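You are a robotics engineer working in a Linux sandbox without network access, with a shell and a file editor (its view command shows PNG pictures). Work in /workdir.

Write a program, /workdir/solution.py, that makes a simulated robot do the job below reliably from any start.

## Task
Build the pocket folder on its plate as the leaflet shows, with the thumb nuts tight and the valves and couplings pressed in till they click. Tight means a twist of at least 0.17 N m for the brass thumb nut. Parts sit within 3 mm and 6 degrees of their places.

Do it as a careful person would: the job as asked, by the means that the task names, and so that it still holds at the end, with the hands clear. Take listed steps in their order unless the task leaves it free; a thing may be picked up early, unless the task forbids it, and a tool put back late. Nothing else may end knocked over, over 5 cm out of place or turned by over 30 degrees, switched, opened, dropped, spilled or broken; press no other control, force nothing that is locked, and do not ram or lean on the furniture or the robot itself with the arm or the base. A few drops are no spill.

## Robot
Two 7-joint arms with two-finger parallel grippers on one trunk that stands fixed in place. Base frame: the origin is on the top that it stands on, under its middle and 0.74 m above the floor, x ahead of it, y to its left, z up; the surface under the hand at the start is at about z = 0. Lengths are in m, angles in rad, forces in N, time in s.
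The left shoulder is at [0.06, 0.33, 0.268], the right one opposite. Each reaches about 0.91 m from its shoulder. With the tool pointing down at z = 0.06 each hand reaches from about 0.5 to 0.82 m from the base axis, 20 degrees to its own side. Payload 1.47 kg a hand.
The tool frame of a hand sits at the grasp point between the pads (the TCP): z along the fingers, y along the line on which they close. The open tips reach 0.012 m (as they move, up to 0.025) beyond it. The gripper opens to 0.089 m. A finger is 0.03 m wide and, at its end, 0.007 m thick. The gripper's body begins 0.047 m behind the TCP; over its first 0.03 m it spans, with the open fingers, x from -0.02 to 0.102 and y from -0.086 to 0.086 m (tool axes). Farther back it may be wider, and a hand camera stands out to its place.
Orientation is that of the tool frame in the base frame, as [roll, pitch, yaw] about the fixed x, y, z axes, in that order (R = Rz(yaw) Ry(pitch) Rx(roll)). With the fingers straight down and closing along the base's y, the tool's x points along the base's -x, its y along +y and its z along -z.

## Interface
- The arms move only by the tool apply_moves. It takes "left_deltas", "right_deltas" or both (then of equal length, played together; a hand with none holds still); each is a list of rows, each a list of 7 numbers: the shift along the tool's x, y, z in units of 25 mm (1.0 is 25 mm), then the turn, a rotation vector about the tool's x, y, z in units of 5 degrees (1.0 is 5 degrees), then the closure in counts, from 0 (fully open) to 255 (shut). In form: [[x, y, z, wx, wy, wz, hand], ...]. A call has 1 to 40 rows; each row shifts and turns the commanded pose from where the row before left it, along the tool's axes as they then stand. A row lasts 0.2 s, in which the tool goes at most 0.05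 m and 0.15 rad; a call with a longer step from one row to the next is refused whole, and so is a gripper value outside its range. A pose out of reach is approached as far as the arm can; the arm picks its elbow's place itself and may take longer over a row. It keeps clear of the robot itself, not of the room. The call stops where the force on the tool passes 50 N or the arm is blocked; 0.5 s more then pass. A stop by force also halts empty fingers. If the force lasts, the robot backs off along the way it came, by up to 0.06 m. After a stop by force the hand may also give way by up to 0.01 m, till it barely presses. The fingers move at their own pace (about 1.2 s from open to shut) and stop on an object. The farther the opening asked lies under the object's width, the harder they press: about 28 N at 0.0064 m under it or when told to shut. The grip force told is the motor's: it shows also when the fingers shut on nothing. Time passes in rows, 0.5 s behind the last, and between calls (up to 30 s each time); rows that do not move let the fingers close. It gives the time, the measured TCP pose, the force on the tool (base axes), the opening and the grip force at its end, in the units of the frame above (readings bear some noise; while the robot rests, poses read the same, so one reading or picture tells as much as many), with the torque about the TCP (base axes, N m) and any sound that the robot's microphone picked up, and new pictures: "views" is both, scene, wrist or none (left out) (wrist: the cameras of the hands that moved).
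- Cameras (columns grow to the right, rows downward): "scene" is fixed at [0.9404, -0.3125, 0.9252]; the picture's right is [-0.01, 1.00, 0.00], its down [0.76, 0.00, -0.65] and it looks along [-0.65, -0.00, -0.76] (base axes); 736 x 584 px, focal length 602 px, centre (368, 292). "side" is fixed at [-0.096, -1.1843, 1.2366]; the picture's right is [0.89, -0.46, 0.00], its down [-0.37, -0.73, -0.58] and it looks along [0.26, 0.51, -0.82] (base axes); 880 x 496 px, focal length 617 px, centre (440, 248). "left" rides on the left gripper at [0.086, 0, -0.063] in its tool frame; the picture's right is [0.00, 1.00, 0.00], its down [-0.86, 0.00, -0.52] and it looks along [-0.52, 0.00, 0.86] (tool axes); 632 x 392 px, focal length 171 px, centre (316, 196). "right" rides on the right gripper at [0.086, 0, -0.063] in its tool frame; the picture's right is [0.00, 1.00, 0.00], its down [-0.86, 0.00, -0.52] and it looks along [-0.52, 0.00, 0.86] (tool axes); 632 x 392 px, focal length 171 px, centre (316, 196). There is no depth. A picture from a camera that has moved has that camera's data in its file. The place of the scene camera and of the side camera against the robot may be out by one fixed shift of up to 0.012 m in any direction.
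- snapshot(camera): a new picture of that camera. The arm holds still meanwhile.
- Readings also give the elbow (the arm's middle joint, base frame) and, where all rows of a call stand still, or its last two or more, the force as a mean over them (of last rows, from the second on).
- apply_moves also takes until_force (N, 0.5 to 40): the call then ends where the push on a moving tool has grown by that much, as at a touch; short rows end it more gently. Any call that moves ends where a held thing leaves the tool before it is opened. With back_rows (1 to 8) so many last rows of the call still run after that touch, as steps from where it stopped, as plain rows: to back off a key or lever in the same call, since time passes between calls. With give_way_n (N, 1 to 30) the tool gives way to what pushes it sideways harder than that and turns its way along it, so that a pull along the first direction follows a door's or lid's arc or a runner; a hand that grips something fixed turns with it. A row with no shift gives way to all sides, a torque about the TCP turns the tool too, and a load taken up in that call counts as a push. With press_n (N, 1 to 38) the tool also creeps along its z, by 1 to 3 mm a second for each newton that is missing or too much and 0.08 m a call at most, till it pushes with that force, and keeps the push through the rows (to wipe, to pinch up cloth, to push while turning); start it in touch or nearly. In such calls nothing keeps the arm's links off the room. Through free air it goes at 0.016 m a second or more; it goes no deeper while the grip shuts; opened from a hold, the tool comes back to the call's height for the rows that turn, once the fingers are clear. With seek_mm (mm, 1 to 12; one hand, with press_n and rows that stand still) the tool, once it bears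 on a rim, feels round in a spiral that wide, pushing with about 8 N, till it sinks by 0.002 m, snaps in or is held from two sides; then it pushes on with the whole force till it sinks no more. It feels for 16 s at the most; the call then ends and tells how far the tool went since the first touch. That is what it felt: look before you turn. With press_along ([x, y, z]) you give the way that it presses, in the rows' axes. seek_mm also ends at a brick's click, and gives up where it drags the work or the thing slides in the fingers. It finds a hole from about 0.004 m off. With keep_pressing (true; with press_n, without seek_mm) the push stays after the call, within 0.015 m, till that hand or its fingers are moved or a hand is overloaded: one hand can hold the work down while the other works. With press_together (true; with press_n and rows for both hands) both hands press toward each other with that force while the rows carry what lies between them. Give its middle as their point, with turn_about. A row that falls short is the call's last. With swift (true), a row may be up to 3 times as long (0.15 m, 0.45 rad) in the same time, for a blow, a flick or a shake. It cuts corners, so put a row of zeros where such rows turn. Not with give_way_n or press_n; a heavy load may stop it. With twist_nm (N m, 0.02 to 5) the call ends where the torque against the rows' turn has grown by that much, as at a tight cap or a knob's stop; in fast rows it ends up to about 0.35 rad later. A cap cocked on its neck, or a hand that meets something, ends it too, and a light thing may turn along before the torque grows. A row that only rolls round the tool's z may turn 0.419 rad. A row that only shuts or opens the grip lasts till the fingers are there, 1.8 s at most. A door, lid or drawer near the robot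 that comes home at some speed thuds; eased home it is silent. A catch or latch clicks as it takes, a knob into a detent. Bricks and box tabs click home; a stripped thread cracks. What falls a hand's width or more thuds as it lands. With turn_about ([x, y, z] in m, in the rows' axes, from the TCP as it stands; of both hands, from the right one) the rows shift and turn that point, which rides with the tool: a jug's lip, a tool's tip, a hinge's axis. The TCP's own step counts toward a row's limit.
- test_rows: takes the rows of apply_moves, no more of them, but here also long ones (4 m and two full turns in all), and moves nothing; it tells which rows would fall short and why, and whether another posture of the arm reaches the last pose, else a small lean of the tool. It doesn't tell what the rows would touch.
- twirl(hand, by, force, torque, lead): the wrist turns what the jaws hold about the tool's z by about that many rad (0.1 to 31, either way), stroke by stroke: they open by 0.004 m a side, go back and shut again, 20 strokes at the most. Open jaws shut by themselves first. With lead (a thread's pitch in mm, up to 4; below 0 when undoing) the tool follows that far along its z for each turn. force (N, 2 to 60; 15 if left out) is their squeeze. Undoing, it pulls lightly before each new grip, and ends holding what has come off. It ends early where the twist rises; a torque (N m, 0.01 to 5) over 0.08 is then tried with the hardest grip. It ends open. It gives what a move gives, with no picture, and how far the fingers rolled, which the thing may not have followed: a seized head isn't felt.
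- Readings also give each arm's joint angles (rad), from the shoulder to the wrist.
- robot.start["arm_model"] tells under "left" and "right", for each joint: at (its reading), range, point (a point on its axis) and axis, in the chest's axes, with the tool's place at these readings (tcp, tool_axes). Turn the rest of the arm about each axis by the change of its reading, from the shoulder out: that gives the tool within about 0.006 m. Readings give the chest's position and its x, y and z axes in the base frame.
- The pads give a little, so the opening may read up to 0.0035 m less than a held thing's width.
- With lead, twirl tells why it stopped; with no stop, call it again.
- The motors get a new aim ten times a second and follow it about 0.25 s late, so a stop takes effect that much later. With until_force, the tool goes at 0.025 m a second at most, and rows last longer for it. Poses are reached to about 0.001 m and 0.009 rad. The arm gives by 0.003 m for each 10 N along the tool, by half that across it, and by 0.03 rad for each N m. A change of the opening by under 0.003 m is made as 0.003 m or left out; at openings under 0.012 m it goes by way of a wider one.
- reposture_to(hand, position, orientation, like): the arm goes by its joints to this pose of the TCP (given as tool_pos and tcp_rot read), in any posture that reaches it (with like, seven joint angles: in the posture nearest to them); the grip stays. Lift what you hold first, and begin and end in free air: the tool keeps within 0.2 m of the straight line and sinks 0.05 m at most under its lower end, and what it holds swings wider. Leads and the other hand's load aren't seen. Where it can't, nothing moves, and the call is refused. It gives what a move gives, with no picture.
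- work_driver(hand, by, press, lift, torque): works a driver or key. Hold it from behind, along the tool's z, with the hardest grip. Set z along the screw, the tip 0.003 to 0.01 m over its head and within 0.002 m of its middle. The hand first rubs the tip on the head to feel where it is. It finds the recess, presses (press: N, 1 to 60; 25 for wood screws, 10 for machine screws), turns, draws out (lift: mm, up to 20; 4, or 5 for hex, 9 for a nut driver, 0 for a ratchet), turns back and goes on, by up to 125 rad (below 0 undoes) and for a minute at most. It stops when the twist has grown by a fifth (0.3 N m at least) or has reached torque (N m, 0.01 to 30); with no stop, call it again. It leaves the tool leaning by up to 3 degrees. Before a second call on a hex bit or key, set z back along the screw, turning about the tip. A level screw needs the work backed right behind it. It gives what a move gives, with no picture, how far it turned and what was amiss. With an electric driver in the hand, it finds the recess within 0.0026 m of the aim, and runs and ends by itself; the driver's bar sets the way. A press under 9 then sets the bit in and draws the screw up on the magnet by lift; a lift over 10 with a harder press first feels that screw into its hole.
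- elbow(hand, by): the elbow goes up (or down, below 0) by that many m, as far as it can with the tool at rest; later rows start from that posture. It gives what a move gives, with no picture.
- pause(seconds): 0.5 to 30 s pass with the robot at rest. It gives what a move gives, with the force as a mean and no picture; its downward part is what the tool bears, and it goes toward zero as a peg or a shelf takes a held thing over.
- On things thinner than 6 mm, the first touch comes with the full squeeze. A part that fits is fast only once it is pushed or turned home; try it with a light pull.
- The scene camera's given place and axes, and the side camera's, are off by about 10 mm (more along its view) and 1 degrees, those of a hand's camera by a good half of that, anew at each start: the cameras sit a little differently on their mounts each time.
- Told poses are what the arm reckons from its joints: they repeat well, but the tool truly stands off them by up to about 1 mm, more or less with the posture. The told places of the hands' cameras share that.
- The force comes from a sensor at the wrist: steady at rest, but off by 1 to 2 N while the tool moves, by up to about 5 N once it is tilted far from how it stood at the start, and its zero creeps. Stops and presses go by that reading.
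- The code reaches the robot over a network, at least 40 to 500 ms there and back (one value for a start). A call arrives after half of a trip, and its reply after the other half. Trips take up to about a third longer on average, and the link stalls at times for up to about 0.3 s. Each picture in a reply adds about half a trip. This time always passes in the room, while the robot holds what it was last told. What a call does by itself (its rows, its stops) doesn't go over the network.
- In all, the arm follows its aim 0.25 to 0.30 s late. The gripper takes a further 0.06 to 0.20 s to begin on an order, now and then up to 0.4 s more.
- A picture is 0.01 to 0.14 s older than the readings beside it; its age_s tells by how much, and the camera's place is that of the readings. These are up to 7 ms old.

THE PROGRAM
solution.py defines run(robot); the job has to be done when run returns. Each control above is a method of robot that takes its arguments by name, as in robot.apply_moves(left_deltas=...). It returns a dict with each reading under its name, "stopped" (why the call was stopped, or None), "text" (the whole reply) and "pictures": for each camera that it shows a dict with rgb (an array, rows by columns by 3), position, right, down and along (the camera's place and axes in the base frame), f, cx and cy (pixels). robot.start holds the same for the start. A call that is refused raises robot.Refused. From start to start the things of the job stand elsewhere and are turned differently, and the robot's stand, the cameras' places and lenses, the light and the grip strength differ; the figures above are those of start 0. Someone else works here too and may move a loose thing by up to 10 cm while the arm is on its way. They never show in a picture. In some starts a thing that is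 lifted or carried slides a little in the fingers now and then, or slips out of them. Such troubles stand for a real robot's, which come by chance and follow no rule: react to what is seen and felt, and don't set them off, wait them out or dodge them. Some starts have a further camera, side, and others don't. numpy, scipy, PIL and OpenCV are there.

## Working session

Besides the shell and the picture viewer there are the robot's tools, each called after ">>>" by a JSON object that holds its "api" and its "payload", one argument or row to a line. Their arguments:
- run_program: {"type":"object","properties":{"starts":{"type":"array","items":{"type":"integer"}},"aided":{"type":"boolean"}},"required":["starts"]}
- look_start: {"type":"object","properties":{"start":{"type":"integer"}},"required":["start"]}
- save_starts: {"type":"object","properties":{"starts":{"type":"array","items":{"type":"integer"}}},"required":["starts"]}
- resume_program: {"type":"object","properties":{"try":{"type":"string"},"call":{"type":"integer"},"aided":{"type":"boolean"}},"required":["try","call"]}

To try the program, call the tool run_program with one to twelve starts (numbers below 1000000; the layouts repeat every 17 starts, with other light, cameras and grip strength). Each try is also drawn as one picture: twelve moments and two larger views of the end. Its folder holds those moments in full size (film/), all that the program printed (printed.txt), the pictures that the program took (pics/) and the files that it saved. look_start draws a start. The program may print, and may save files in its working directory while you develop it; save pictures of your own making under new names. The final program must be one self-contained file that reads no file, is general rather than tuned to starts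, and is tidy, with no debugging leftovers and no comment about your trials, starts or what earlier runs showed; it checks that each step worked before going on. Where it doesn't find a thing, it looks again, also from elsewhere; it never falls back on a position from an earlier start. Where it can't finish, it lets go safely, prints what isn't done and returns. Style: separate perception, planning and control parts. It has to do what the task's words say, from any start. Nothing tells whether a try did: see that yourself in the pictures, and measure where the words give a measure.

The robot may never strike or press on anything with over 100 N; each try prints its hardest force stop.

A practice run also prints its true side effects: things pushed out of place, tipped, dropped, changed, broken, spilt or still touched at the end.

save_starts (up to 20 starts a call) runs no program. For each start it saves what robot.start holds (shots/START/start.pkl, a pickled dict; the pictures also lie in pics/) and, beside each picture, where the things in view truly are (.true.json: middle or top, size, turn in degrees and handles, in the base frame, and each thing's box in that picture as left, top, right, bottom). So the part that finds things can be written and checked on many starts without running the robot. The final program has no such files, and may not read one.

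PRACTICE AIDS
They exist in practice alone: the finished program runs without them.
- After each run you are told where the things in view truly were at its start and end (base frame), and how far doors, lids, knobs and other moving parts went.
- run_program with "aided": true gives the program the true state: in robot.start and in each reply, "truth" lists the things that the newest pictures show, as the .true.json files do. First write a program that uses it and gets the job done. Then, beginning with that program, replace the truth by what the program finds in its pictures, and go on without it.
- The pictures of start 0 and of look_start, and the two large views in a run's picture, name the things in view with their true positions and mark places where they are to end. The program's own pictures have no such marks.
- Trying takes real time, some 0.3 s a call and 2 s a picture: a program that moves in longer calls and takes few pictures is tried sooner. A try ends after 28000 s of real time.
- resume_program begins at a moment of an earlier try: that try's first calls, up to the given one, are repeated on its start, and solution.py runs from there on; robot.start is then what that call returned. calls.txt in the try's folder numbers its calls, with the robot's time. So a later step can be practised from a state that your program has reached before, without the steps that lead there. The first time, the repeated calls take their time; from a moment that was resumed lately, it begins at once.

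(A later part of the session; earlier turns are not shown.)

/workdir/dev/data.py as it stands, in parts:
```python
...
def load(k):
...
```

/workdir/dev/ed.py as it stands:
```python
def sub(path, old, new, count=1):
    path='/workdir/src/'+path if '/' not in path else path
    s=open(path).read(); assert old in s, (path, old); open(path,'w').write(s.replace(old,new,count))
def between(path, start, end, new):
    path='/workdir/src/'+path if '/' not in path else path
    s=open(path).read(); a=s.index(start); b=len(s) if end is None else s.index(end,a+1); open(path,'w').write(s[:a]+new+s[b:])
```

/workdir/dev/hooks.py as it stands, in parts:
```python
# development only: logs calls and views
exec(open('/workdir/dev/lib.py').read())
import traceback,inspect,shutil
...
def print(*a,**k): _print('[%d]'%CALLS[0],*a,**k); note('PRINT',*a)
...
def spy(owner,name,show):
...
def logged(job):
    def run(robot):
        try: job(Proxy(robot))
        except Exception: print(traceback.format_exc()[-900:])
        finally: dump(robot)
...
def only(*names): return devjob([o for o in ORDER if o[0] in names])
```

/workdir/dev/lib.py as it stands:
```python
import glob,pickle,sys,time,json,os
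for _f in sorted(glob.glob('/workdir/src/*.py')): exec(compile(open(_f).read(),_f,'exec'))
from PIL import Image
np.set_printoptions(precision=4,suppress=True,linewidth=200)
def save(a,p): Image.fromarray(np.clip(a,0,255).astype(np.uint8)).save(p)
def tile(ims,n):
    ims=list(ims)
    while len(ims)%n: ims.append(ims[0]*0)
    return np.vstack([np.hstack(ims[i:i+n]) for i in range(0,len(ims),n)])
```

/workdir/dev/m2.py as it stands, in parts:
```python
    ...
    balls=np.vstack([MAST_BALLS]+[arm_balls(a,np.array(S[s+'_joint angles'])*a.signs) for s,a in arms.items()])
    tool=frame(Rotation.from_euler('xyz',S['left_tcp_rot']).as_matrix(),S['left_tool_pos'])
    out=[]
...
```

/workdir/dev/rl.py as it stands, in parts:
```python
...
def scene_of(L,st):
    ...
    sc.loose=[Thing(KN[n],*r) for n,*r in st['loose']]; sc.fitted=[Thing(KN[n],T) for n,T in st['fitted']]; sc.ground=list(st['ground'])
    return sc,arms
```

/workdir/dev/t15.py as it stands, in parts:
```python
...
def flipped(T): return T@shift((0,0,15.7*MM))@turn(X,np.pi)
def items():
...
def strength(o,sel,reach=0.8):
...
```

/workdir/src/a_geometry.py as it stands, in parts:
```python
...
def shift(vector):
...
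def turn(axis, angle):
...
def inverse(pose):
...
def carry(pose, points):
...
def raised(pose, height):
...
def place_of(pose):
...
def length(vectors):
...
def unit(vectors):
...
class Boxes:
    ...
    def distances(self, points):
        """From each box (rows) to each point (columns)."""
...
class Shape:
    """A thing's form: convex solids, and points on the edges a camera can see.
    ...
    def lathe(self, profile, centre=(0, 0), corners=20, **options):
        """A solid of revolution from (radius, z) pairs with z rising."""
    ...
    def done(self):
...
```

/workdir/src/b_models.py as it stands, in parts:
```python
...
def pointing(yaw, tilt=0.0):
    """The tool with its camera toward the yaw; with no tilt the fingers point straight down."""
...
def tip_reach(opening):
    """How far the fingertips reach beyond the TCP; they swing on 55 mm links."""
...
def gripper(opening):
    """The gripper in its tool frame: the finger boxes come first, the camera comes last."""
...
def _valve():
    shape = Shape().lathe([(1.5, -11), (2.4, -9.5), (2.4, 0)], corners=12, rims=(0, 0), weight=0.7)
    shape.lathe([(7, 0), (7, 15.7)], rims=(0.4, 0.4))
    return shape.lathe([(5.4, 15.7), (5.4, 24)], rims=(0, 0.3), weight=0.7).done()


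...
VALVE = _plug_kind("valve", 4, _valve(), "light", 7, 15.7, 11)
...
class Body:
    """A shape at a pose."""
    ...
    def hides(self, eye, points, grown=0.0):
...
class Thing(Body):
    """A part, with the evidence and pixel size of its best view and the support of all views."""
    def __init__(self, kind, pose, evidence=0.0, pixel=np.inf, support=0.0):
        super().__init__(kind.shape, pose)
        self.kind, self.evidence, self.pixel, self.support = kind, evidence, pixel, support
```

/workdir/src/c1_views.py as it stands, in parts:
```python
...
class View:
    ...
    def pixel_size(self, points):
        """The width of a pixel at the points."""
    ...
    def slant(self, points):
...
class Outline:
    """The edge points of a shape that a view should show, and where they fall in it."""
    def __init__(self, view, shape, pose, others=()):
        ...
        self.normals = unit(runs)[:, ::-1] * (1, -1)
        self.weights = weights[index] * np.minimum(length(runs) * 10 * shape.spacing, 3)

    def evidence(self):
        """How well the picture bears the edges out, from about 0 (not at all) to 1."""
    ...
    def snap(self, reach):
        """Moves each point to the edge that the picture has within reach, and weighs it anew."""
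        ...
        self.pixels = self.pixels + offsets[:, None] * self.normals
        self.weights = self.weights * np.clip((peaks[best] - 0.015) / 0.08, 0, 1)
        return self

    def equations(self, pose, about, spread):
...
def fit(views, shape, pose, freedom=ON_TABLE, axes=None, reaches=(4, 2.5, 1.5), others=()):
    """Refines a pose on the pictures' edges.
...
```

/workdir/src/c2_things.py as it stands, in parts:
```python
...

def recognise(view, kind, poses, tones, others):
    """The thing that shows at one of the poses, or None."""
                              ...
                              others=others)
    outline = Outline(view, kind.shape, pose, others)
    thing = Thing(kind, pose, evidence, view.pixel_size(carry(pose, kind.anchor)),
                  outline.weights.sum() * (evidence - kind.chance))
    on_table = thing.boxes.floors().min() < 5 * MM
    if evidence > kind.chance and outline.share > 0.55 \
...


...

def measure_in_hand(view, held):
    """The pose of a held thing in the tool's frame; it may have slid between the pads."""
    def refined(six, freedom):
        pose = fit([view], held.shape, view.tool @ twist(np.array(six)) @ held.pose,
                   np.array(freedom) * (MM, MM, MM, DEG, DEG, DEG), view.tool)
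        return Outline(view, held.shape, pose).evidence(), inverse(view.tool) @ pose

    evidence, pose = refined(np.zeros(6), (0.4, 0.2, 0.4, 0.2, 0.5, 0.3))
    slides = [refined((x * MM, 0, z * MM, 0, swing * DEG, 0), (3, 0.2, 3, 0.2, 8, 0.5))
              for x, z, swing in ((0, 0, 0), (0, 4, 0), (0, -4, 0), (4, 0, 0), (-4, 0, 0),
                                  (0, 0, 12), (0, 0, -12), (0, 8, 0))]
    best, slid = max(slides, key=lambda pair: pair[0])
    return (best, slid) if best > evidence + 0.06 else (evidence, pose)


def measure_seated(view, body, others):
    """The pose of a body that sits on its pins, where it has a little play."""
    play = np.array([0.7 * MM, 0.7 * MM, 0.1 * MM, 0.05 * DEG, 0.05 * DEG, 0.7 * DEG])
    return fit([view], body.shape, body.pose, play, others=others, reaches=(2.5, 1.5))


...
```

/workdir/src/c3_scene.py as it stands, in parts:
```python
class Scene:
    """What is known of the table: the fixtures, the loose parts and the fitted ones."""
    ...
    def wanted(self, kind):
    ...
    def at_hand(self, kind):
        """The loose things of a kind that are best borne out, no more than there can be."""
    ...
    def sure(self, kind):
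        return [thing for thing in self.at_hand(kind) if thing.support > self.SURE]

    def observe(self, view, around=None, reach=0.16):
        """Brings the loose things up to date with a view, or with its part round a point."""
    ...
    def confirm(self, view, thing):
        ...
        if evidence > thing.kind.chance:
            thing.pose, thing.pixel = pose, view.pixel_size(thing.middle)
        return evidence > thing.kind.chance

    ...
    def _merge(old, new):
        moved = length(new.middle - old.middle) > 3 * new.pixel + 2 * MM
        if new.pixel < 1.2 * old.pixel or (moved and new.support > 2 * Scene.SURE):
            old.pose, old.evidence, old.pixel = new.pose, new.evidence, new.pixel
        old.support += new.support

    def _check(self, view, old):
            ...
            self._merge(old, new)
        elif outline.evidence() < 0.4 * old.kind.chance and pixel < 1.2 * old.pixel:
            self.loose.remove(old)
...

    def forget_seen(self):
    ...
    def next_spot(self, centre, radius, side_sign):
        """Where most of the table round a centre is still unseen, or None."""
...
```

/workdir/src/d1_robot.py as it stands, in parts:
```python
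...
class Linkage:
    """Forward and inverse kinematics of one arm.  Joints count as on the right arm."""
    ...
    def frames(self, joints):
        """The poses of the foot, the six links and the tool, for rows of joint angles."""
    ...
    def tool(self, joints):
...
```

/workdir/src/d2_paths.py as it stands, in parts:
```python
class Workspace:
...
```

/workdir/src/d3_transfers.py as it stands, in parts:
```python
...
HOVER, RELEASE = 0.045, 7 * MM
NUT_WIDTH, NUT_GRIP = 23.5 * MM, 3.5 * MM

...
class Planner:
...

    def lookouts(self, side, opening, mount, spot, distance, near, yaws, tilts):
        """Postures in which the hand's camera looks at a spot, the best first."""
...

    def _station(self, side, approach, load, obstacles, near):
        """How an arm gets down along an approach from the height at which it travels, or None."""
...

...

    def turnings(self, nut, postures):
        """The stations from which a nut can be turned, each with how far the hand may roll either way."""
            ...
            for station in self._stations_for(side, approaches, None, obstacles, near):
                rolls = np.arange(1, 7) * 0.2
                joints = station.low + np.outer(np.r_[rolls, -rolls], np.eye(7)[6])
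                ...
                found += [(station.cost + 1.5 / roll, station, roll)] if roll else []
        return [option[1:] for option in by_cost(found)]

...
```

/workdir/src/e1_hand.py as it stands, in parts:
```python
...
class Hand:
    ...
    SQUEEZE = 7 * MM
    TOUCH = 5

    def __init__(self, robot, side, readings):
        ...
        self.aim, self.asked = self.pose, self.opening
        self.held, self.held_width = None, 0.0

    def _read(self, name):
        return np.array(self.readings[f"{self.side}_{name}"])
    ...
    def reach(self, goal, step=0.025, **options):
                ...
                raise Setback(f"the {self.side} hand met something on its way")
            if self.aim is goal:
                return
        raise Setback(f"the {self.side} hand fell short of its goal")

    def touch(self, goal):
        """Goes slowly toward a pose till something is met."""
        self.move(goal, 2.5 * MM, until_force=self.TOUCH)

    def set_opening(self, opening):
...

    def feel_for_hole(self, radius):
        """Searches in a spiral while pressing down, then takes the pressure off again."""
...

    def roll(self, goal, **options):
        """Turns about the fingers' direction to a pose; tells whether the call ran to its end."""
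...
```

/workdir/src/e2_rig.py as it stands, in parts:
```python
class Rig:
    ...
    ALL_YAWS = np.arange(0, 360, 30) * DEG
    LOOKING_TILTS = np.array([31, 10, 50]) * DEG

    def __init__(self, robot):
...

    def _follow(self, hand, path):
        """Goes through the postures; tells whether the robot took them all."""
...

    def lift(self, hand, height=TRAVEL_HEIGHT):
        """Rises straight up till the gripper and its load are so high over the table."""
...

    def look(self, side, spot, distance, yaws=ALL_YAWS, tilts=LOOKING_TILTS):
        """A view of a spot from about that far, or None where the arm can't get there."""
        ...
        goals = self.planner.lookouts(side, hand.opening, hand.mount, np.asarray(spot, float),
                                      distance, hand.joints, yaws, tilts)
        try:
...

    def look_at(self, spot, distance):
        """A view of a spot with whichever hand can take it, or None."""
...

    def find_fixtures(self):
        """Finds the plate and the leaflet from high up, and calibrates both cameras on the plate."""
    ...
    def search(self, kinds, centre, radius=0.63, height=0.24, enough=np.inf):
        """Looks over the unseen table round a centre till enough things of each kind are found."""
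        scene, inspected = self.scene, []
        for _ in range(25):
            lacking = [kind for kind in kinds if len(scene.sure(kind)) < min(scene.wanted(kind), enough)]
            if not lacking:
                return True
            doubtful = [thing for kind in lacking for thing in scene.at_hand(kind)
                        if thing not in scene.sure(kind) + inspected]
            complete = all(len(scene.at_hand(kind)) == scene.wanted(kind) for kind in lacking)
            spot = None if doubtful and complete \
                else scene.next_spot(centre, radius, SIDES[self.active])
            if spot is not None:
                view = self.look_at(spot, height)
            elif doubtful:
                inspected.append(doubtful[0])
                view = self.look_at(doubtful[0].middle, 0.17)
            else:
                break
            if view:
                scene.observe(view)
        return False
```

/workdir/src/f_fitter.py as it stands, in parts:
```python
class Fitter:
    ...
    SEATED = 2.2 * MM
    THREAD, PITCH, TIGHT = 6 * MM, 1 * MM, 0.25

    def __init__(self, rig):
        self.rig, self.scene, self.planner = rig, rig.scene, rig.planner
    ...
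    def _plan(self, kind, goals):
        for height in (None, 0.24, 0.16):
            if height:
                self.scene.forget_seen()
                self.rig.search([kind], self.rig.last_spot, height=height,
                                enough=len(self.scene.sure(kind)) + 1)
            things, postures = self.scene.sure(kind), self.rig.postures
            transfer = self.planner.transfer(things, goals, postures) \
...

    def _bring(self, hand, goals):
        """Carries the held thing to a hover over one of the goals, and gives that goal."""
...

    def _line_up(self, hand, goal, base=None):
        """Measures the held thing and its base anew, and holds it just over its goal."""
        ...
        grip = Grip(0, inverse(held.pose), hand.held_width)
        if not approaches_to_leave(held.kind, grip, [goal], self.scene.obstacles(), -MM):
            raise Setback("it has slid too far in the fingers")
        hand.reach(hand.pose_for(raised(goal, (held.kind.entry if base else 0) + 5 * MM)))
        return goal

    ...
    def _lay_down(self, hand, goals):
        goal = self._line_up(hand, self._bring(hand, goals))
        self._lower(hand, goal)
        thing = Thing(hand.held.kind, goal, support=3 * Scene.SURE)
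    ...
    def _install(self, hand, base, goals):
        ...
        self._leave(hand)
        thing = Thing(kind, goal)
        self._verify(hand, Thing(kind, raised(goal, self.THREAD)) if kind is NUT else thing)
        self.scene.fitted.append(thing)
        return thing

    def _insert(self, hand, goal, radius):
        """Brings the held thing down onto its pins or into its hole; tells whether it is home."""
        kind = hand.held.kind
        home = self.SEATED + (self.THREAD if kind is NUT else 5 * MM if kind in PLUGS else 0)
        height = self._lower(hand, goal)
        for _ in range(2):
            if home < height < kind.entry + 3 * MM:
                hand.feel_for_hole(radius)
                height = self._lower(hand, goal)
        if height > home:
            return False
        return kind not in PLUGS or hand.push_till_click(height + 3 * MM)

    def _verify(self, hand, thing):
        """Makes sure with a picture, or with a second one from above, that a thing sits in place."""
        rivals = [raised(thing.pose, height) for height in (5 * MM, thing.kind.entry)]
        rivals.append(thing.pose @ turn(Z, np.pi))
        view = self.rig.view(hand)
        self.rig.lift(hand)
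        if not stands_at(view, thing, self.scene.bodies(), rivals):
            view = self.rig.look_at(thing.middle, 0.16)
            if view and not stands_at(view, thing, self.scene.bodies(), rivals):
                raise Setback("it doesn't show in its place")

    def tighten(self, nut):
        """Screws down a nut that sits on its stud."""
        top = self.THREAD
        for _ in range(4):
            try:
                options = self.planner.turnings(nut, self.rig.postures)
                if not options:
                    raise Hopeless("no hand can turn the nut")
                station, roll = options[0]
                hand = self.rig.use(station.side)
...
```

```bash
cd /workdir; cat > dev/t17.py <<'E'
exec(open('/workdir/dev/rl.py').read())
np.set_printoptions(precision=2,linewidth=220)
for d in sys.argv[1:]:
    L=pickle.load(open(d+'/log.pkl','rb')); arms={s:Linkage(s,L['start']) for s in SIDES}; seen=[]
    for k,post,op in L.get('refused',[]):
        s=k['hand']; arm=arms[s]; a=post[s]; b=np.array(k['like'])*arm.signs
        if any(np.abs(np.r_[a,b]-x).max()<0.35 for x in seen): continue
        seen.append(np.r_[a,b]); line=np.linspace(a,b,30); F=arm.frames(line); C=arm.balls(F); i,j=BALL_PAIRS
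        own=(length(C[:,i]-C[:,j])-arm.radii[i]-arm.radii[j]).min()
        G=gripper(op).boxes; m=BALL_LINK<5; loc=(C[:,m]-F[:,-1,None,:3,3])@F[:,-1,:3,:3]; t=(G.distances(loc.reshape(-1,3)).min(0).reshape(30,-1)-arm.radii[m]); 
        O=arm_balls(arms[OTHER[s]],post[OTHER[s]]); oth=(length(C[:,:,None]-O[:,:3])-O[:,3]-arm.radii[:,None]).min()
        P=F[:,-1,:3,3]; al=unit(P[-1]-P[0]); tilt=np.degrees(np.arccos(-F[:,-1,2,2]))
        print(d[-2:],s[0],a,b,'own %.0f tool %.0f(b%d) oth %.0f aside %.0f sink %.0f tilt %.0f %.0f %.0f op %.0f'%(own/MM,t.min()/MM,t.min(0).argmin(),oth/MM,length(np.cross(P-P[0],al)).max()/MM,(min(P[0,2],P[-1,2])-P[:,2].min())/MM,tilt[0],tilt.max(),tilt[-1],op/MM))
E
OMP_NUM_THREADS=1 python dev/t17.py runs/023_*
```

```text
43 l [ 0.59 -0.43  0.81  2.69 -2.71 -0.8  -1.69] [ 0.3  -0.37  0.17  2.69 -1.46 -0.02 -1.02] own 90 tool 61(b7) oth 434 aside 127 sink 0 tilt 0 47 47 op 22
43 l [ 0.51 -0.09 -0.46  2.49 -2.72 -0.69 -1.76] [ 0.51  0.16 -1.71  2.35 -2.77 -0.69 -1.78] own 120 tool 116(b9) oth 207 aside 66 sink 19 tilt 18 18 10 op 22
44 l [ 1.57 -0.45 -1.03  2.62  2.61 -0.83 -1.26] [ 0.96 -0.59 -0.99  2.71  0.95  0.06 -0.65] own 72 tool 57(b9) oth 343 aside 43 sink 4 tilt 0 51 51 op 22
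44 l [ 1.33 -0.54 -1.02  2.62  2.37 -0.75 -1.24] [ 0.33 -0.88  0.01  2.76  1.67  0.29 -0.32] own 87 tool 71(b9) oth 339 aside 67 sink 0 tilt 12 75 75 op 22
44 l [ 1.33 -0.54 -1.02  2.62  2.37 -0.75 -1.24] [ 0.3  -0.89  0.01  2.76  1.68  0.31  0.18] own 87 tool 71(b9) oth 338 aside 69 sink 0 tilt 12 76 76 op 22
44 l [ 1.33 -0.54 -1.02  2.62  2.37 -0.75 -1.24] [ 0.29 -0.94  0.02  2.76  1.69  0.36  0.68] own 87 tool 71(b9) oth 337 aside 73 sink 0 tilt 12 79 78 op 22
44 l [ 1.33 -0.54 -1.02  2.62  2.37 -0.75 -1.24] [ 0.43 -0.27 -0.43  2.29  1.32  0.3  -0.55] own 87 tool 71(b9) oth 343 aside 46 sink 0 tilt 12 63 62 op 22
44 l [ 1.33 -0.54 -1.02  2.62  2.37 -0.75 -1.24] [ 0.31 -0.1   0.34  2.51  1.24 -0.24  0.39] own 87 tool 71(b9) oth 343 aside 108 sink 0 tilt 12 51 49 op 22
44 l [ 1.33 -0.54 -1.02  2.62  2.37 -0.75 -1.24] [ 0.42 -0.22 -0.03  2.41  1.65 -0.24 -0.6 ] own 87 tool 71(b9) oth 343 aside 47 sink 0 tilt 12 54 54 op 22
44 l [ 1.33 -0.54 -1.02  2.62  2.37 -0.75 -1.24] [ 0.66 -0.15 -0.32  2.29  1.15 -0.16 -1.71] own 87 tool 71(b9) oth 343 aside 70 sink 0 tilt 12 61 61 op 22
44 l [ 1.33 -0.54 -1.02  2.62  2.37 -0.75 -1.24] [ 0.31 -0.06  0.32  2.5   1.22 -0.2  -1.41] own 87 tool 71(b9) oth 343 aside 113 sink 0 tilt 12 50 45 op 22
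44 l [ 1.33 -0.54 -1.02  2.62  2.37 -0.75 -1.24] [ 0.43 -0.19 -0.04  2.41  1.63 -0.22 -1.69] own 87 tool 71(b9) oth 343 aside 49 sink 0 tilt 12 53 53 op 22
45 l [ 0.46 -0.76 -0.03  1.73  0.14  2.09 -1.01] [-0.45 -1.16 -0.23  1.5   0.24  2.64 -1.98] own 206 tool 64(b22) oth 427 aside 64 sink 0 tilt 9 20 20 op 26
45 l [-2.75  0.39  0.46  1.59 -0.02  1.62 -2.23] [-2.71  0.93  1.04  1.79  0.04  1.44 -2.15] own 202 tool 171(b22) oth 95 aside 47 sink 6 tilt 26 58 58 op 26
45 l [-2.73  0.67  0.82  1.73  0.09  1.41 -1.86] [-2.71  0.93  1.04  1.79  0.04  1.44 -2.15] own 202 tool 183(b22) oth 95 aside 8 sink 2 tilt 42 58 58 op 26
45 r [ 0.35 -1.32  1.16  2.91 -1.95 -0.64 -1.41] [ 0.76 -1.86  1.7   2.81 -2.7  -0.7  -2.  ] own 26 tool 31(b8) oth 285 aside 32 sink 2 tilt 45 92 92 op 26
47 r [ 1.7  -0.7   0.86  2.68  0.07  1.31  1.9 ] [ 0.76 -1.13  0.07  1.94  0.13  2.71  1.3 ] own 88 tool 23(b22) oth 297 aside 90 sink 0 tilt 32 32 22 op 89
47 r [-0.21 -0.32  0.44  2.65 -1.33 -0.04 -0.22] [-0.12 -0.42  0.91  2.67 -2.67 -0.8   0.4 ] own 63 tool 38(b9) oth 287 aside 106 sink 1 tilt 45 45 0 op 14
47 r [-0.55  0.16  1.04  2.5   1.2   0.05 -0.02] [-0.84  0.29  1.99  2.64  2.35 -0.64  1.17] own 75 tool 58(b9) oth 284 aside 28 sink 6 tilt 33 33 12 op 14
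47 r [-0.55  0.16  1.04  2.5   1.2   0.05 -0.02] [-0.96  0.35  1.77  2.52  1.92 -0.55  1.02] own 86 tool 132(b9) oth 353 aside 4 sink 0 tilt 33 33 27 op 14
47 r [-0.14 -0.63  0.58  2.76 -1.39  0.29  0.33] [ 0.04 -0.78  0.85  2.77 -2.02 -0.21  0.59] own 73 tool 128(b9) oth 286 aside 40 sink 0 tilt 61 61 49 op 14
47 r [ 0.06 -0.71  0.66  2.93 -1.77  0.02  0.44] [ 0.23 -0.92  1.1   2.79 -2.66 -0.71  0.85] own 33 tool 27(b9) oth 266 aside 64 sink 6 tilt 52 52 30 op 14
47 r [ 0.22 -0.75  0.69  2.93 -1.96 -0.14  0.43] [ 0.25 -0.41  0.79  2.67  0.24  1.31 -0.25] own 54 tool 105(b8) oth 262 aside 109 sink 0 tilt 46 57 30 op 14
47 r [ 0.22 -0.75  0.69  2.93 -1.96 -0.14  0.43] [ 0.55 -0.35  0.3   2.71  0.25  1.28  0.15] own 54 tool 105(b8) oth 290 aside 117 sink 4 tilt 46 55 30 op 14
47 r [ 0.22 -0.75  0.69  2.93 -1.96 -0.14  0.43] [ 0.38 -0.57  0.48  2.79 -0.86  0.57  0.33] own 54 tool 105(b8) oth 289 aside 50 sink 0 tilt 46 56 47 op 14
47 r [ 0.22 -0.75  0.69  2.93 -1.96 -0.14  0.43] [ 1.4  -0.94 -0.15  2.91 -1.5   0.83  0.09] own 54 tool 105(b8) oth 304 aside 25 sink 0 tilt 46 72 66 op 14
47 r [ 0.22 -0.75  0.69  2.93 -1.96 -0.14  0.43] [ 0.49 -0.45  0.85  2.72 -0.14  1.08 -0.57] own 54 tool 105(b8) oth 217 aside 42 sink 0 tilt 46 57 33 op 14
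47 r [ 0.22 -0.75  0.69  2.93 -1.96 -0.14  0.43] [-0.09 -0.27  0.43  2.53 -1.06  0.6   0.14] own 54 tool 105(b8) oth 320 aside 81 sink 0 tilt 46 55 47 op 14
47 r [ 0.22 -0.75  0.69  2.93 -1.96 -0.14  0.43] [ 0.64 -0.34 -0.25  2.66 -1.23  0.43 -0.21] own 54 tool 105(b8) oth 324 aside 79 sink 0 tilt 46 53 41 op 14
47 r [ 0.18 -0.63  0.65  2.93 -2.04 -0.04  0.27] [-0.67  0.2   1.38  2.4  -0.38  0.61  1.13] own 56 tool 114(b8) oth 280 aside 20 sink 9 tilt 45 45 7 op 14
47 r [ 0.18 -0.63  0.65  2.93 -2.04 -0.04  0.27] [ 1.02 -0.27  0.1   2.72  0.79  0.82  1.05] own 56 tool 114(b8) oth 267 aside 79 sink 7 tilt 45 48 30 op 14
47 r [ 0.18 -0.63  0.65  2.93 -2.04 -0.04  0.27] [ 0.79 -0.41  0.32  2.83 -0.52  0.54  0.75] own 56 tool 114(b8) oth 256 aside 52 sink 0 tilt 45 48 26 op 14
47 r [ 0.18 -0.63  0.65  2.93 -2.04 -0.04  0.27] [0.78 0.15 0.53 2.22 0.07 1.3  0.25] own 56 tool 114(b8) oth 102 aside 128 sink 2 tilt 45 52 30 op 14
47 r [ 0.18 -0.63  0.65  2.93 -2.04 -0.04  0.27] [ 0.32 -0.7   0.93  2.86  1.38  0.95  1.25] own 35 tool 114(b8) oth 282 aside 64 sink 12 tilt 45 51 30 op 14
47 r [ 0.18 -0.63  0.65  2.93 -2.04 -0.04  0.27] [ 0.4  -0.74  0.89  2.85  0.16  0.65  0.87] own 56 tool 114(b8) oth 255 aside 78 sink 0 tilt 45 54 28 op 14
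47 r [ 0.18 -0.63  0.65  2.93 -2.04 -0.04  0.27] [-0.49 -0.05  1.38  2.28 -0.77  0.59  0.68] own 56 tool 114(b8) oth 217 aside 9 sink 0 tilt 45 50 35 op 14
47 r [ 0.18 -0.63  0.65  2.93 -2.04 -0.04  0.27] [ 0.83 -0.35  0.21  2.7   0.13  0.68  0.82] own 56 tool 114(b8) oth 265 aside 88 sink 0 tilt 45 49 6 op 14
47 r [ 0.37 -0.55  0.63  2.92 -1.85 -0.06  0.28] [ 0.36 -0.65  0.82  2.8   0.62  0.77  0.97] own 61 tool 121(b8) oth 261 aside 94 sink 0 tilt 40 47 8 op 14
47 r [ 0.42 -0.55  0.54  2.8  -2.26 -0.17 -0.29] [ 0.51 -0.1   0.41  2.73 -2.29 -0.78 -2.4 ] own 78 tool 75(b8) oth 280 aside 23 sink 11 tilt 41 41 30 op 14
```

```bash
cd /workdir; cat > solution.py <<'E'
exec(open('/workdir/dev/lib.py').read())
np.set_printoptions(precision=2)
def run(robot):
    L=pickle.load(open('/workdir/runs/023_start44/log.pkl','rb')); arm=Linkage('left',L['start']); st=[robot.pause(seconds=0.5)]
    def q(): return np.array(st[0]['left_joint angles'])*arm.signs
    def go(j,tag,like=True):
        g=arm.tool(j)[0]; k=dict(like=(j*arm.signs).tolist()) if like else {}
        try: st[0]=robot.reposture_to(hand='left',position=place_of(g).tolist(),orientation=Rotation.from_matrix(g[:3,:3]).as_euler('xyz').tolist(),**k); print(tag,'ok',q(),'off %.2f'%np.abs(q()-j).max()); return True
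        except robot.Refused as e: print(tag,'REF',j,str(e)[:90]); return False
    a=q(); b=np.array([0.96,-0.59,-0.99,2.71,0.95,0.06,-0.65]); print(a)
    go(b,'full')
    for s in (0.7,0.5,0.35,0.2):
        if go(a+s*(b-a),'part%.2f'%s): break
    for s in np.linspace(0.2,1,5): go(a+s*(b-a),'step%.2f'%s)
    c=np.array([0.3,-0.43,-0.13,2.7,0.08,0.8,-1.0]); go(c,'normal'); go(c,'normal free',False)
    go(a,'back')
    for s in (0.25,0.5,0.75,1): go(b+s*(a-b),'backstep')
    st[0]=robot.apply_moves(left_deltas=[[0,0,1,0,0,0,216]]*3+[[0,0,0.35,0,0,0,216]]+[[0,0,0,0,0,0,216]]*2); st[0]=robot.apply_moves(left_deltas=[[0,0,0,0,0,0,150]]+[[0,0,-1,0,0,0,150]]*3+[[0,0,-0.35,0,0,0,150]]+[[0,0,0,0,0,0,150]]*2)
    print('empty',q(),st[0]['left_tool_pos']); go(b,'full'); go(c,'normal')
E
```

```text
(no output)
```

>>> {"api": "resume_program", "payload": {
  "try": "023_start44",
  "call": 119
}}

```text
start 44: the program ran to its end; ended at 337 s after 20 calls; force stops 0; side effects: none; picture: runs/024_start44/film.png
truly, at the start (base frame, m): pocket template middle [0.466, 0.436, 0.013], turned 157.0 degrees; long folding bar middle [0.263, 0.385, 0.014], turned -53.0 degrees; air cylinder middle [0.354, -0.361, 0.015], turned -177.0 degrees; short folding bar middle [0.339, 0.599, 0.014], turned 114.0 degrees; air cylinder middle [0.054, -0.12, 0.015], turned -132.0 degrees; short folding bar middle [0.027, 0.142, 0.014], turned -23.0 degrees; air cylinder middle [0.105, -0.202, 0.015], turned 76.0 degrees; long folding bar middle [0.125, 0.462, 0.014], turned -143.0 degrees; air cylinder middle [0.228, -0.264, 0.015], turned -153.0 degrees; air manifold middle [0.24, 0.573, 0.011], turned 121.0 degrees; brass thumb nut middle [0.47, -0.036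, 0.007], turned -164.0 degrees; throttle valve middle [0.474, -0.16, 0.007], turned 40.0 degrees; brass thumb nut middle [0.238, -0.129, 0.007], turned 3.0 degrees; throttle valve middle [0.375, -0.096, 0.007], turned -178.0 degrees; brass thumb nut middle [0.471, -0.091, 0.007], turned 174.0 degrees; throttle valve middle [0.175, -0.41, 0.007], turned -66.0 degrees
truly, at the end (base frame, m): pocket template middle [0.466, 0.436, 0.013], turned 157.0 degrees; long folding bar middle [0.378, 0.424, 0.015], turned 68.0 degrees; air cylinder middle [0.354, -0.361, 0.015], turned -177.0 degrees; short folding bar middle [0.339, 0.599, 0.014], turned 114.0 degrees; air cylinder middle [0.054, -0.12, 0.015], turned -132.0 degrees; short folding bar middle [0.027, 0.142, 0.014], turned -23.0 degrees; air cylinder middle [0.105, -0.202, 0.015], turned 76.0 degrees; long folding bar middle [0.125, 0.462, 0.014], turned -143.0 degrees; air cylinder middle [0.228, -0.264, 0.015], turned -153.0 degrees; air manifold middle [0.24, 0.573, 0.011], turned 121.0 degrees; brass thumb nut middle [0.47, -0.036, 0.007], turned -164.0 degrees; throttle valve middle [0.474, -0.16, 0.007], turned 40.0 degrees; brass thumb nut middle [0.238, -0.129, 0.007], turned 3.0 degrees; throttle valve middle [0.375, -0.096, 0.007], turned -178.0 degrees; brass thumb nut middle [0.471, -0.091, 0.007], turned 174.0 degrees; throttle valve middle [0.175, -0.41, 0.007], turned -66.0 degrees
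[ 1.57 -0.45 -1.03  2.62  2.61 -0.83 -1.26]
full REF [ 0.96 -0.59 -0.99  2.71  0.95  0.06 -0.65] it found no way there; nothing moved
part0.70 REF [ 1.14 -0.55 -1.    2.68  1.45 -0.21 -0.83] it found no way there; nothing moved
part0.50 ok [ 1.26 -0.51 -1.    2.67  1.77 -0.38 -0.93] off 0.02
step0.20 ok [ 1.45 -0.48 -1.03  2.64  2.28 -0.65 -1.13] off 0.00
step0.40 ok [ 1.33 -0.5  -1.02  2.65  1.97 -0.47 -1.03] off 0.02
step0.60 ok [ 1.17 -0.5  -0.98  2.68  1.63 -0.27 -0.89] off 0.04
step0.80 ok [ 1.09 -0.57 -1.    2.69  1.28 -0.13 -0.77] off 0.01
step1.00 ok [ 0.96 -0.59 -0.99  2.71  0.96  0.06 -0.67] off 0.02
normal ok [ 0.3  -0.43 -0.13  2.7   0.07  0.8  -0.99] off 0.01
normal free ok [ 0.3  -0.43 -0.13  2.7   0.08  0.8  -0.99] off 0.01
back REF [ 1.57 -0.45 -1.03  2.62  2.61 -0.83 -1.26] it found no way there; nothing moved
backstep REF [ 1.11 -0.55 -1.    2.69  1.37 -0.16 -0.8 ] it found no way there; nothing moved
backstep REF [ 1.26 -0.52 -1.01  2.67  1.78 -0.39 -0.95] it found no way there; nothing moved
backstep REF [ 1.42 -0.48 -1.02  2.65  2.2  -0.61 -1.11] it found no way there; nothing moved
backstep REF [ 1.57 -0.45 -1.03  2.62  2.61 -0.83 -1.26] it found no way there; nothing moved
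empty [ 0.3  -0.43 -0.13  2.7   0.07  0.8  -0.99] [0.3824, 0.4054, 0.1542]
full ok [ 0.96 -0.59 -0.99  2.71  0.95  0.06 -0.65] off 0.01
normal ok [ 0.3  -0.43 -0.13  2.7   0.07  0.8  -1.  ] off 0.01
```

```bash
cd /workdir; cat > /tmp/e.py <<'E'
exec(open('/workdir/dev/ed.py').read())
between('e2_rig.py','    def _follow','    def lift','''    def _follow(self, hand, path, splits=3):
        """Goes through the postures, by halves where a step is refused; tells whether it got there."""
        for joints in path:
            try:
                if hand.go_by_joints(joints)["stopped"]:
                    raise Setback(f"the {hand.side} arm was stopped on its way")
            except self.robot.Refused:
                if not (splits and self._follow(hand, [(hand.joints + joints) / 2, joints], splits - 1)):
                    return False
            if np.abs(hand.joints - joints).max() > 0.3:
                return False
        return True

''')
# models
sub('b_models.py','''    shape = Shape().lathe([(1.5, -11), (2.4, -9.5), (2.4, 0)], corners=12, rims=(0, 0), weight=0.7)
''','''    shape = Shape().lathe([(1.5, -11), (2.4, -9.5)], corners=12, rims=(0, None), weight=0.3)
    shape.lathe([(2.4, -9.5), (2.4, 0)], corners=12, rims=(None, None))
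''')
sub('b_models.py','''    shape.lathe([(7, 0), (7, 15.7)], rims=(0.4, 0.4))
    return shape.lathe([(5.4, 15.7), (5.4, 24)], rims=(0, 0.3), weight=0.7).done()''','''    shape.lathe([(7, 0), (7, 15.7)], rims=(0.5, 0.5))
    return shape.lathe([(5.4, 15.7), (5.4, 24)], rims=(None, 0.3), weight=0.7).done()''')
sub('b_models.py','''        self.kind, self.evidence, self.pixel, self.support = kind, evidence, pixel, support''','''        self.kind, self.evidence, self.pixel, self.support = kind, evidence, pixel, support
        self.inspected = pixel < 0.75 * MM''')
# direction
sub('c2_things.py','''def recognise(view''','''def end_over_end(plug, pose):
    """The pose of a plug whose body is in the same place, with the stem at its other end."""
    return pose @ shift((0, 0, 2 * plug.anchor[2])) @ turn(X, np.pi)


def right_way_round(view, plug, pose, others):
    """A plug's pose or its reverse, by the edges that only one of the two would show."""
    def own_edges(pose, rival):
        outline = Outline(view, plug.shape, pose, others)
        beyond = view.eye + 1.5 * (carry(pose, outline.local) - view.eye)
        own = ~Body(plug.shape, rival).hides(view.eye, beyond, view.pixel_size(place_of(pose)) / 2)
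        weights = outline.weights[own]
        return np.sqrt(outline.snap(1).contrasts[own]) @ weights / (weights.sum() + 1e-9)

    reverse = fit([view], plug.shape, end_over_end(plug, pose), others=others)
    return pose if own_edges(pose, reverse) >= own_edges(reverse, pose) else reverse


def recognise(view''')
sub('c1_views.py','''        self.weights = weights[index] * np.minimum(length(runs) * 10 * shape.spacing, 3)
''','''        self.weights = weights[index] * np.minimum(length(runs) * 10 * shape.spacing, 3)
        self.contrasts = np.zeros(len(points))
''')
sub('c1_views.py','''        self.weights = self.weights * np.clip((peaks[best] - 0.015) / 0.08, 0, 1)
''','''        self.weights = self.weights * np.clip((peaks[best] - 0.015) / 0.08, 0, 1)
        self.contrasts = strength.max(1).clip(0)
''')
E
python /tmp/e.py; cat > dev/t18.py <<'E'
exec(open('/workdir/dev/t15.py').read().split("if __name__")[0])
R=[]
for k,v,T in items():
    C=carry(T,VALVE.shape.middle); px=v.pixel_size(C); P=[fit([v],VALVE.shape,t) for t in (T,flipped(T))]
    R.append([k,px/MM,np.degrees(v.slant(C)),Outline(v,VALVE.shape,P[0]).evidence()]+[right_way_round(v,VALVE,p,[])[:3,2]@T[:3,2] for p in P])
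R=np.array(R)
for lo,hi in ((0,.95),(.95,1.2),(1.2,1.5),(1.5,2)):
    m=(R[:,1]>lo)&(R[:,1]<=hi); print(lo,hi,m.sum(),(R[m,4:]<=0).sum(0),np.percentile(R[m,3],[5,25,50,75]))
E
OMP_NUM_THREADS=1 python dev/t18.py
```

```text
0 0.95 18 [0 0] [0.5109 0.5595 0.6042 0.6327]
0.95 1.2 46 [0 0] [0.3522 0.5064 0.542  0.576 ]
1.2 1.5 147 [13 13] [0.2904 0.4253 0.4721 0.5114]
1.5 2 125 [17 19] [0.314  0.3757 0.4039 0.4341]
```

```bash
cd /workdir; cat > /tmp/e.py <<'E'
exec(open('/workdir/dev/ed.py').read())
sub('c2_things.py','''    outline = Outline(view, kind.shape, pose, others)
    thing = Thing(kind, pose, evidence, view.pixel_size(carry(pose, kind.anchor)),
                  outline.weights.sum() * (evidence - kind.chance))
''','''    if kind in PLUGS and evidence > kind.chance:
        pose = right_way_round(view, kind, pose, others)
    outline = Outline(view, kind.shape, pose, others)
    thing = Thing(kind, pose, evidence, view.pixel_size(carry(pose, kind.anchor)),
                  outline.weights.sum() * (evidence - kind.chance))
''')
between('c2_things.py','def measure_in_hand','def measure_seated','''def measure_in_hand(view, held):
    """The pose of a held thing in the tool's frame; it may have slid between the pads."""
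    def refined(start, freedom):
        pose = fit([view], held.shape, view.tool @ start,
                   np.array(freedom) * (MM, MM, MM, DEG, DEG, DEG), view.tool)
        return Outline(view, held.shape, pose).evidence(), inverse(view.tool) @ pose

    starts = [shift((x * MM, 0, z * MM)) @ turn(Y, swing * DEG) @ held.pose
              for x, z, swing in ((0, 0, 0), (0, 4, 0), (0, -4, 0), (4, 0, 0), (-4, 0, 0),
                                  (0, 0, 12), (0, 0, -12), (0, 8, 0))]
    if held.kind is VALVE:
        starts.append(end_over_end(VALVE, held.pose))
    evidence, pose = refined(held.pose, (0.4, 0.2, 0.4, 0.2, 0.5, 0.3))
    best, slid = max((refined(start, (3, 0.2, 3, 0.2, 8, 0.5)) for start in starts),
                     key=lambda pair: pair[0])
    return (best, slid) if best > evidence + 0.06 else (evidence, pose)


''')
sub('c3_scene.py','''        return [thing for thing in self.at_hand(kind) if thing.support > self.SURE]
''','''        """Those of them that are borne out well; a plug must have been seen from close by."""
        return [thing for thing in self.at_hand(kind)
                if thing.support > self.SURE and (thing.inspected or kind not in PLUGS)]
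''')
sub('c3_scene.py','''            thing.pose, thing.pixel = pose, view.pixel_size(thing.middle)
''','''            thing.pose, thing.pixel = pose, min(thing.pixel, view.pixel_size(thing.middle))
''')
sub('c3_scene.py','''        if new.pixel < 1.2 * old.pixel or (moved and new.support > 2 * Scene.SURE):
            old.pose, old.evidence, old.pixel = new.pose, new.evidence, new.pixel
''','''        if new.pixel < 1.2 * old.pixel or (moved and new.support > 2 * Scene.SURE):
            old.pose, old.evidence, old.pixel = new.pose, new.evidence, new.pixel
            old.inspected = new.inspected or (old.inspected and not moved)
''')
sub('c3_scene.py','''old.kind.chance and pixel < 1.2 * old.pixel:''','''old.kind.chance and pixel < max(1.2 * old.pixel, 1.25 * MM) \\
                or pixel < 0.6 * old.pixel:''')
between('d3_transfers.py','    def lookouts','    def _station(','''    def lookouts(self, side, opening, mount, spot, distance, near, yaws, tilts, overhead):
        """Postures in which the hand's camera faces a spot or is right over it, the best first."""
        space = self.space(side, opening, self.scene.obstacles())
        found = []
        for (rank, tilt), yaw in itertools.product(enumerate(tilts), yaws):
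            camera = pointing(yaw, tilt) @ mount
            eye = spot + distance * (Z if overhead else -camera[:3, 2])
            pose = shift(eye - place_of(camera)) @ pointing(yaw, tilt)
            if len(found) < 12 and space.tool_room(pose)[0] > 0.02:
                found += [(cost + 0.6 * min(rank, 1) + self._doubt(side, joints), joints)
                          for cost, joints in itertools.islice(space.postures(pose, near), 1)]
        return [joints for _, joints in by_cost(found)]

''')
between('d3_transfers.py','    def turnings','                rolls = np.arange(1, 7)','''    def overheads(self, thing, height, opening, postures):
        """The stations at which the fingertips, pointing down, stand so high over a fitted thing's origin."""
        self._stations.clear()
        obstacles = self.scene.obstacles(but=thing)
        tool = raised(shift(place_of(thing.pose)), height + tip_reach(opening))
        approaches = [Approach(0, tool @ pointing(yaw), HOVER * Z, opening)
                      for yaw in np.arange(0, 360, 30) * DEG]
        return by_cost(station for side, near in postures.items()
                       for station in self._stations_for(side, approaches, None, obstacles, near))

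    def turnings(self, nut, postures):
        """The stations from which a nut can be turned, each with how far the hand may roll either way."""
        obstacles, opening = self.scene.obstacles(but=nut), NUT_WIDTH + 10 * MM
        found = []
        for station in self.overheads(nut, NUT_GRIP, opening, postures):
                space = self.space(station.side, opening, obstacles)
''')
s=open('/workdir/src/d3_transfers.py').read()
a=s.index('                space = self.space(station.side, opening, obstacles)'); b=s.index('        return [option[1:] for option')
s=s[:a]+''.join(l[4:] for l in s[a:b].splitlines(True))+s[b:]; open('/workdir/src/d3_transfers.py','w').write(s)
sub('d3_transfers.py','NUT_WIDTH, NUT_GRIP = 23.5 * MM, 3.5 * MM','NUT_WIDTH, NUT_GRIP = 23.5 * MM, 4 * MM')
sub('e2_rig.py','''    def look(self, side, spot, distance, yaws=ALL_YAWS, tilts=LOOKING_TILTS):''','''    def look(self, side, spot, distance, yaws=ALL_YAWS, tilts=LOOKING_TILTS, overhead=False):''')
sub('e2_rig.py','''hand.joints, yaws, tilts)''','''hand.joints, yaws, tilts, overhead)''')
between('e2_rig.py','    def look_at','    def find_fixtures','''    def look_at(self, spot, distance, **options):
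        """A view of a spot with whichever hand can take it, or None."""
        side = self.planner.nearer_side(spot + 0.05 * SIDES[self.active] * Y)
        for side, farther in itertools.product((side, OTHER[side]), (1, 1.25)):
            view = self.look(side, spot, distance * farther, **options)
            if view:
                return view
        return None

    def inspect(self, thing):
        """Looks at a thing from as close by as the fingers allow."""
        view = self.look_at(thing.middle, 0.115, tilts=self.CLOSE_TILTS, overhead=True) \\
            or self.look_at(thing.middle, 0.19)
        if view:
            self.scene.observe(view)
        thing.inspected = True

''')
sub('e2_rig.py','''    LOOKING_TILTS = np.array([31, 10, 50]) * DEG
''','''    LOOKING_TILTS, CLOSE_TILTS = np.array([31, 10, 50]) * DEG, np.array([-10, 0]) * DEG
''')
between('e2_rig.py','        scene, inspected = self.scene, []',None,'''        scene, inspected = self.scene, []
        for _ in range(45):
            lacking = [kind for kind in kinds if len(scene.sure(kind)) < min(scene.wanted(kind), enough)]
            if not lacking:
                return True
            doubtful = [thing for kind in lacking for thing in scene.at_hand(kind)
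                        if thing not in scene.sure(kind) + inspected]
            complete = all(len(scene.at_hand(kind)) >= min(scene.wanted(kind), enough)
                           for kind in lacking)
            spot = None if doubtful and complete \\
                else scene.next_spot(centre, radius, SIDES[self.active])
            if spot is not None:
                view = self.look_at(spot, height)
                if view:
                    scene.observe(view)
            elif doubtful:
                here = place_of(self.hands[self.active].pose)
                inspected.append(min(doubtful, key=lambda thing: length(thing.middle - here)))
                self.inspect(inspected[-1])
            else:
                break
        return False
''')
between('e1_hand.py','    def feel_for_hole','    def roll(','''    def bear_down(self, **options):
        """Presses down lightly for a moment, then takes the pressure off again."""
        self._play([np.zeros(6)] * 5, None, press_n=9, press_along=(-self.pose[2, :3]).tolist(),
                   **options)
        self._ease_off()

    def _ease_off(self):
        self.aim = raised(self.pose, -self.GIVE * max(self.force[2] - self._unloaded, 0))
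        self.move(self.pose)

    def push_till_click(self, lowest):
        """Pushes down by steps, not below a height, and eases off; tells whether it clicked."""
        clicked, aim = False, self.aim
        while not clicked and self.force[2] - self._unloaded < self.PUSH and self.pose[2, 3] > lowest:
            self.aim, aim = aim, raised(aim, -1.5 * MM)
            reply = self.move(aim)
            clicked = "heard: snap" in reply["text"] or "heard: click" in reply["text"]
            if reply["stopped"]:
                return clicked
        self.aim = aim
        self.move(shift(place_of(self.pose) - place_of(aim)) @ aim)
        return clicked

''')
sub('e1_hand.py','''        """Goes slowly toward a pose till something is met."""
        self.move(goal, 2.5 * MM, until_force=self.TOUCH)
''','''        """Goes slowly toward a pose till something is met; tells whether something was."""
        return bool(self.move(goal, 2.5 * MM, until_force=self.TOUCH)["stopped"])
''')
sub('e1_hand.py','''            if self.aim is goal:
                return
''','''            if self.aim is goal:
                self._unloaded = self.force[2]
                return
''')
sub('e1_hand.py','    TOUCH = 5\n','    TOUCH, PUSH = 5, 41\n')
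sub('e1_hand.py','''        self.held, self.held_width = None, 0.0
''','''        self.held, self.held_width = None, 0.0
        self._unloaded = 0.0
''')
# fitter
sub('f_fitter.py','''    THREAD, PITCH, TIGHT = 6 * MM, 1 * MM, 0.25
''','''    THREAD, PITCH, TIGHT = 6 * MM, 1 * MM, 0.25
    DETENT = 4.7 * MM
''')
sub('f_fitter.py','''        for height in (None, 0.24, 0.16):
            if height:
                self.scene.forget_seen()
                self.rig.search([kind], self.rig.last_spot, height=height,
                                enough=len(self.scene.sure(kind)) + 1)
''','''        self.rig.search([kind], self.rig.last_spot, enough=len(self.scene.at_hand(kind)))
        for height in (None, 0.24, 0.19):
            if height:
                self.scene.forget_seen()
                self.rig.search([kind], self.rig.last_spot, height=height,
                                enough=len(self.scene.sure(kind)) + 1)
''')
between('f_fitter.py','    def _bring','    def _line_up','''    def _bring(self, hand, goals, leeways=(0,)):
        """Carries the held thing to a hover over one of the goals, and gives that goal."""
        for leeway in leeways:
            stations = self.planner.placings(hand.side, hand.held, hand.held_width,
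                                             [raised(goal, leeway) for goal in goals], hand.joints)
            if stations:
                return raised(self.rig.arrive(hand, stations).approach.pose @ hand.held.pose, -leeway)
        raise Setback("it can't be brought to its place as it is held")

''')
sub('f_fitter.py','''        if not approaches_to_leave(held.kind, grip, [goal], self.scene.obstacles(), -MM):
            raise Setback("it has slid too far in the fingers")
        hand.reach(hand.pose_for(raised(goal, (held.kind.entry if base else 0) + 5 * MM)))
''','''        started = raised(goal, self.DETENT if held.kind in PLUGS else 0)
        if base and not approaches_to_leave(held.kind, grip, [started], self.scene.obstacles(), -MM):
            raise Setback("it has slid too far in the fingers")
        hand.reach(hand.pose_for(raised(goal, held.kind.entry + 5 * MM if base else 0.015)))
''')
sub('f_fitter.py','''        goal = self._line_up(hand, self._bring(hand, goals))
''','''        goal = self._line_up(hand, self._bring(hand, goals, (0, 6 * MM, 12 * MM)))
''')
sub('f_fitter.py','''        thing = Thing(kind, goal)
        self._verify(hand, Thing(kind, raised(goal, self.THREAD)) if kind is NUT else thing)
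''','''        thing = Thing(kind, goal)
        if kind in PLUGS:
            self._press_home(thing)
        else:
            self._verify(hand, Thing(kind, raised(goal, self.THREAD)) if kind is NUT else thing)
''')
between('f_fitter.py','    def _insert','    def _verify','''    def _insert(self, hand, goal, radius):
        """Brings the held thing down onto its pins or into its hole; tells whether it went there."""
        kind = hand.held.kind
        home = self.SEATED + (self.THREAD if kind is NUT else self.DETENT if kind in PLUGS else 0)
        height = self._lower(hand, goal)
        if kind in PLUGS and height < kind.entry + 3 * MM:
            hand.bear_down()
            height = self._lower(hand, goal)
        for _ in range(2):
            if home < height < kind.entry + 3 * MM:
                hand.bear_down(seek_mm=radius / MM)
                height = self._lower(hand, goal)
        return height < home

    def _press_home(self, plug):
        """Presses a plug that stands in its hole with the shut fingertips till it clicks."""
        self.rig.lift(self.rig.hands[self.rig.active])
        top = plug.shape.corners[:, 2].max()
        stations = self.planner.overheads(plug, top, 0, self.rig.postures)
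        if not stations:
            raise Hopeless(f"no hand can press the {plug.kind.name} in")
        hand = self.rig.use(stations[0].side)
        hand.set_opening(0)
        home = self.rig.arrive(hand, [each for each in stations if each.side == hand.side]).approach.pose
        hand.reach(raised(home, plug.kind.entry + 4 * MM))
        hand.touch(raised(home, -3 * MM))
        clicked = hand.push_till_click(home[2, 3] - 2.5 * MM)
        height = hand.pose[2, 3] - home[2, 3]
        hand.move(raised(home, HOVER))
        if not clicked and abs(height) > 1.2 * MM:
            raise Setback(f"it stands {height / MM:.1f} mm off its seat and has not clicked")

''')
E
python /tmp/e.py; sed -n '/def overheads/,/def resting_poses/p' src/d3_transfers.py; cat >> dev/spies.py <<'E'
spy(Hand,'push_till_click',lambda r,s,low:'%s height %.1f'%(r,(s.pose[2,3]-low)/MM-2.5))
spy(Rig,'inspect',lambda r,s,t:'%s %s sup %.0f px %.2f ev %.2f %s'%(t.kind.name,np.round(t.middle,3),t.support,t.pixel/MM,t.evidence,'' if t in s.scene.loose else 'GONE'))
E
sed -i 's/print(traceback.format_exc()\[-900:\])/print(traceback.format_exc()[-400:])/' dev/hooks.py; cat > solution.py <<'E'
exec(open('/workdir/dev/hooks.py').read())
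run=only('b0','c0','v0','m','r','g')
E
OMP_NUM_THREADS=1 python dev/p3.py runs/023_start4[3-6]
```

```text
    def overheads(self, thing, height, opening, postures):
        """The stations at which the fingertips, pointing down, stand so high over a fitted thing's origin."""
        self._stations.clear()
        obstacles = self.scene.obstacles(but=thing)
        tool = raised(shift(place_of(thing.pose)), height + tip_reach(opening))
        approaches = [Approach(0, tool @ pointing(yaw), HOVER * Z, opening)
                      for yaw in np.arange(0, 360, 30) * DEG]
        return by_cost(station for side, near in postures.items()
                       for station in self._stations_for(side, approaches, None, obstacles, near))

    def turnings(self, nut, postures):
        """The stations from which a nut can be turned, each with how far the hand may roll either way."""
        obstacles, opening = self.scene.obstacles(but=nut), NUT_WIDTH + 10 * MM
        found = []
        for station in self.overheads(nut, NUT_GRIP, opening, postures):
            space = self.space(station.side, opening, obstacles)
            rolls = np.arange(1, 7) * 0.2
            joints = station.low + np.outer(np.r_[rolls, -rolls], np.eye(7)[6])
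            gaps = space.tool.at(space.arm.tool(joints)).gaps(obstacles, space.LIMIT)
            free = (space.arm_room(joints) > 3 * MM) & (np.abs(joints[:, 6]) < 2.8) \
                & (gaps.reshape(len(joints), -1)[:, :FINGER_BOXES].min(1) > MM) \
                & (gaps.reshape(len(joints), -1)[:, FINGER_BOXES:].min(1) > 8 * MM)
            roll = 0.2 * np.cumprod(free.reshape(2, -1).all(0)).sum()
            found += [(station.cost + 1.5 / roll, station, roll)] if roll else []
        return [option[1:] for option in by_cost(found)]

    def resting_poses(self, kind, but=None, count=5):
43 relays 0 total 7
44 relays 0 total 6
45 relays 0 total 6
46 short bar left c9.2 tilt-0 op12 at [0.119 0.491 0.013] 0.2s
46 relays 0 total 8
```

```bash
cd /workdir; python - <<'E'
exec(open('/workdir/dev/ed.py').read())
sub('/workdir/dev/rl.py',"    return sc,arms","    for t in sc.loose: t.inspected=True\n    return sc,arms")
E
```

```text
(no output)
```

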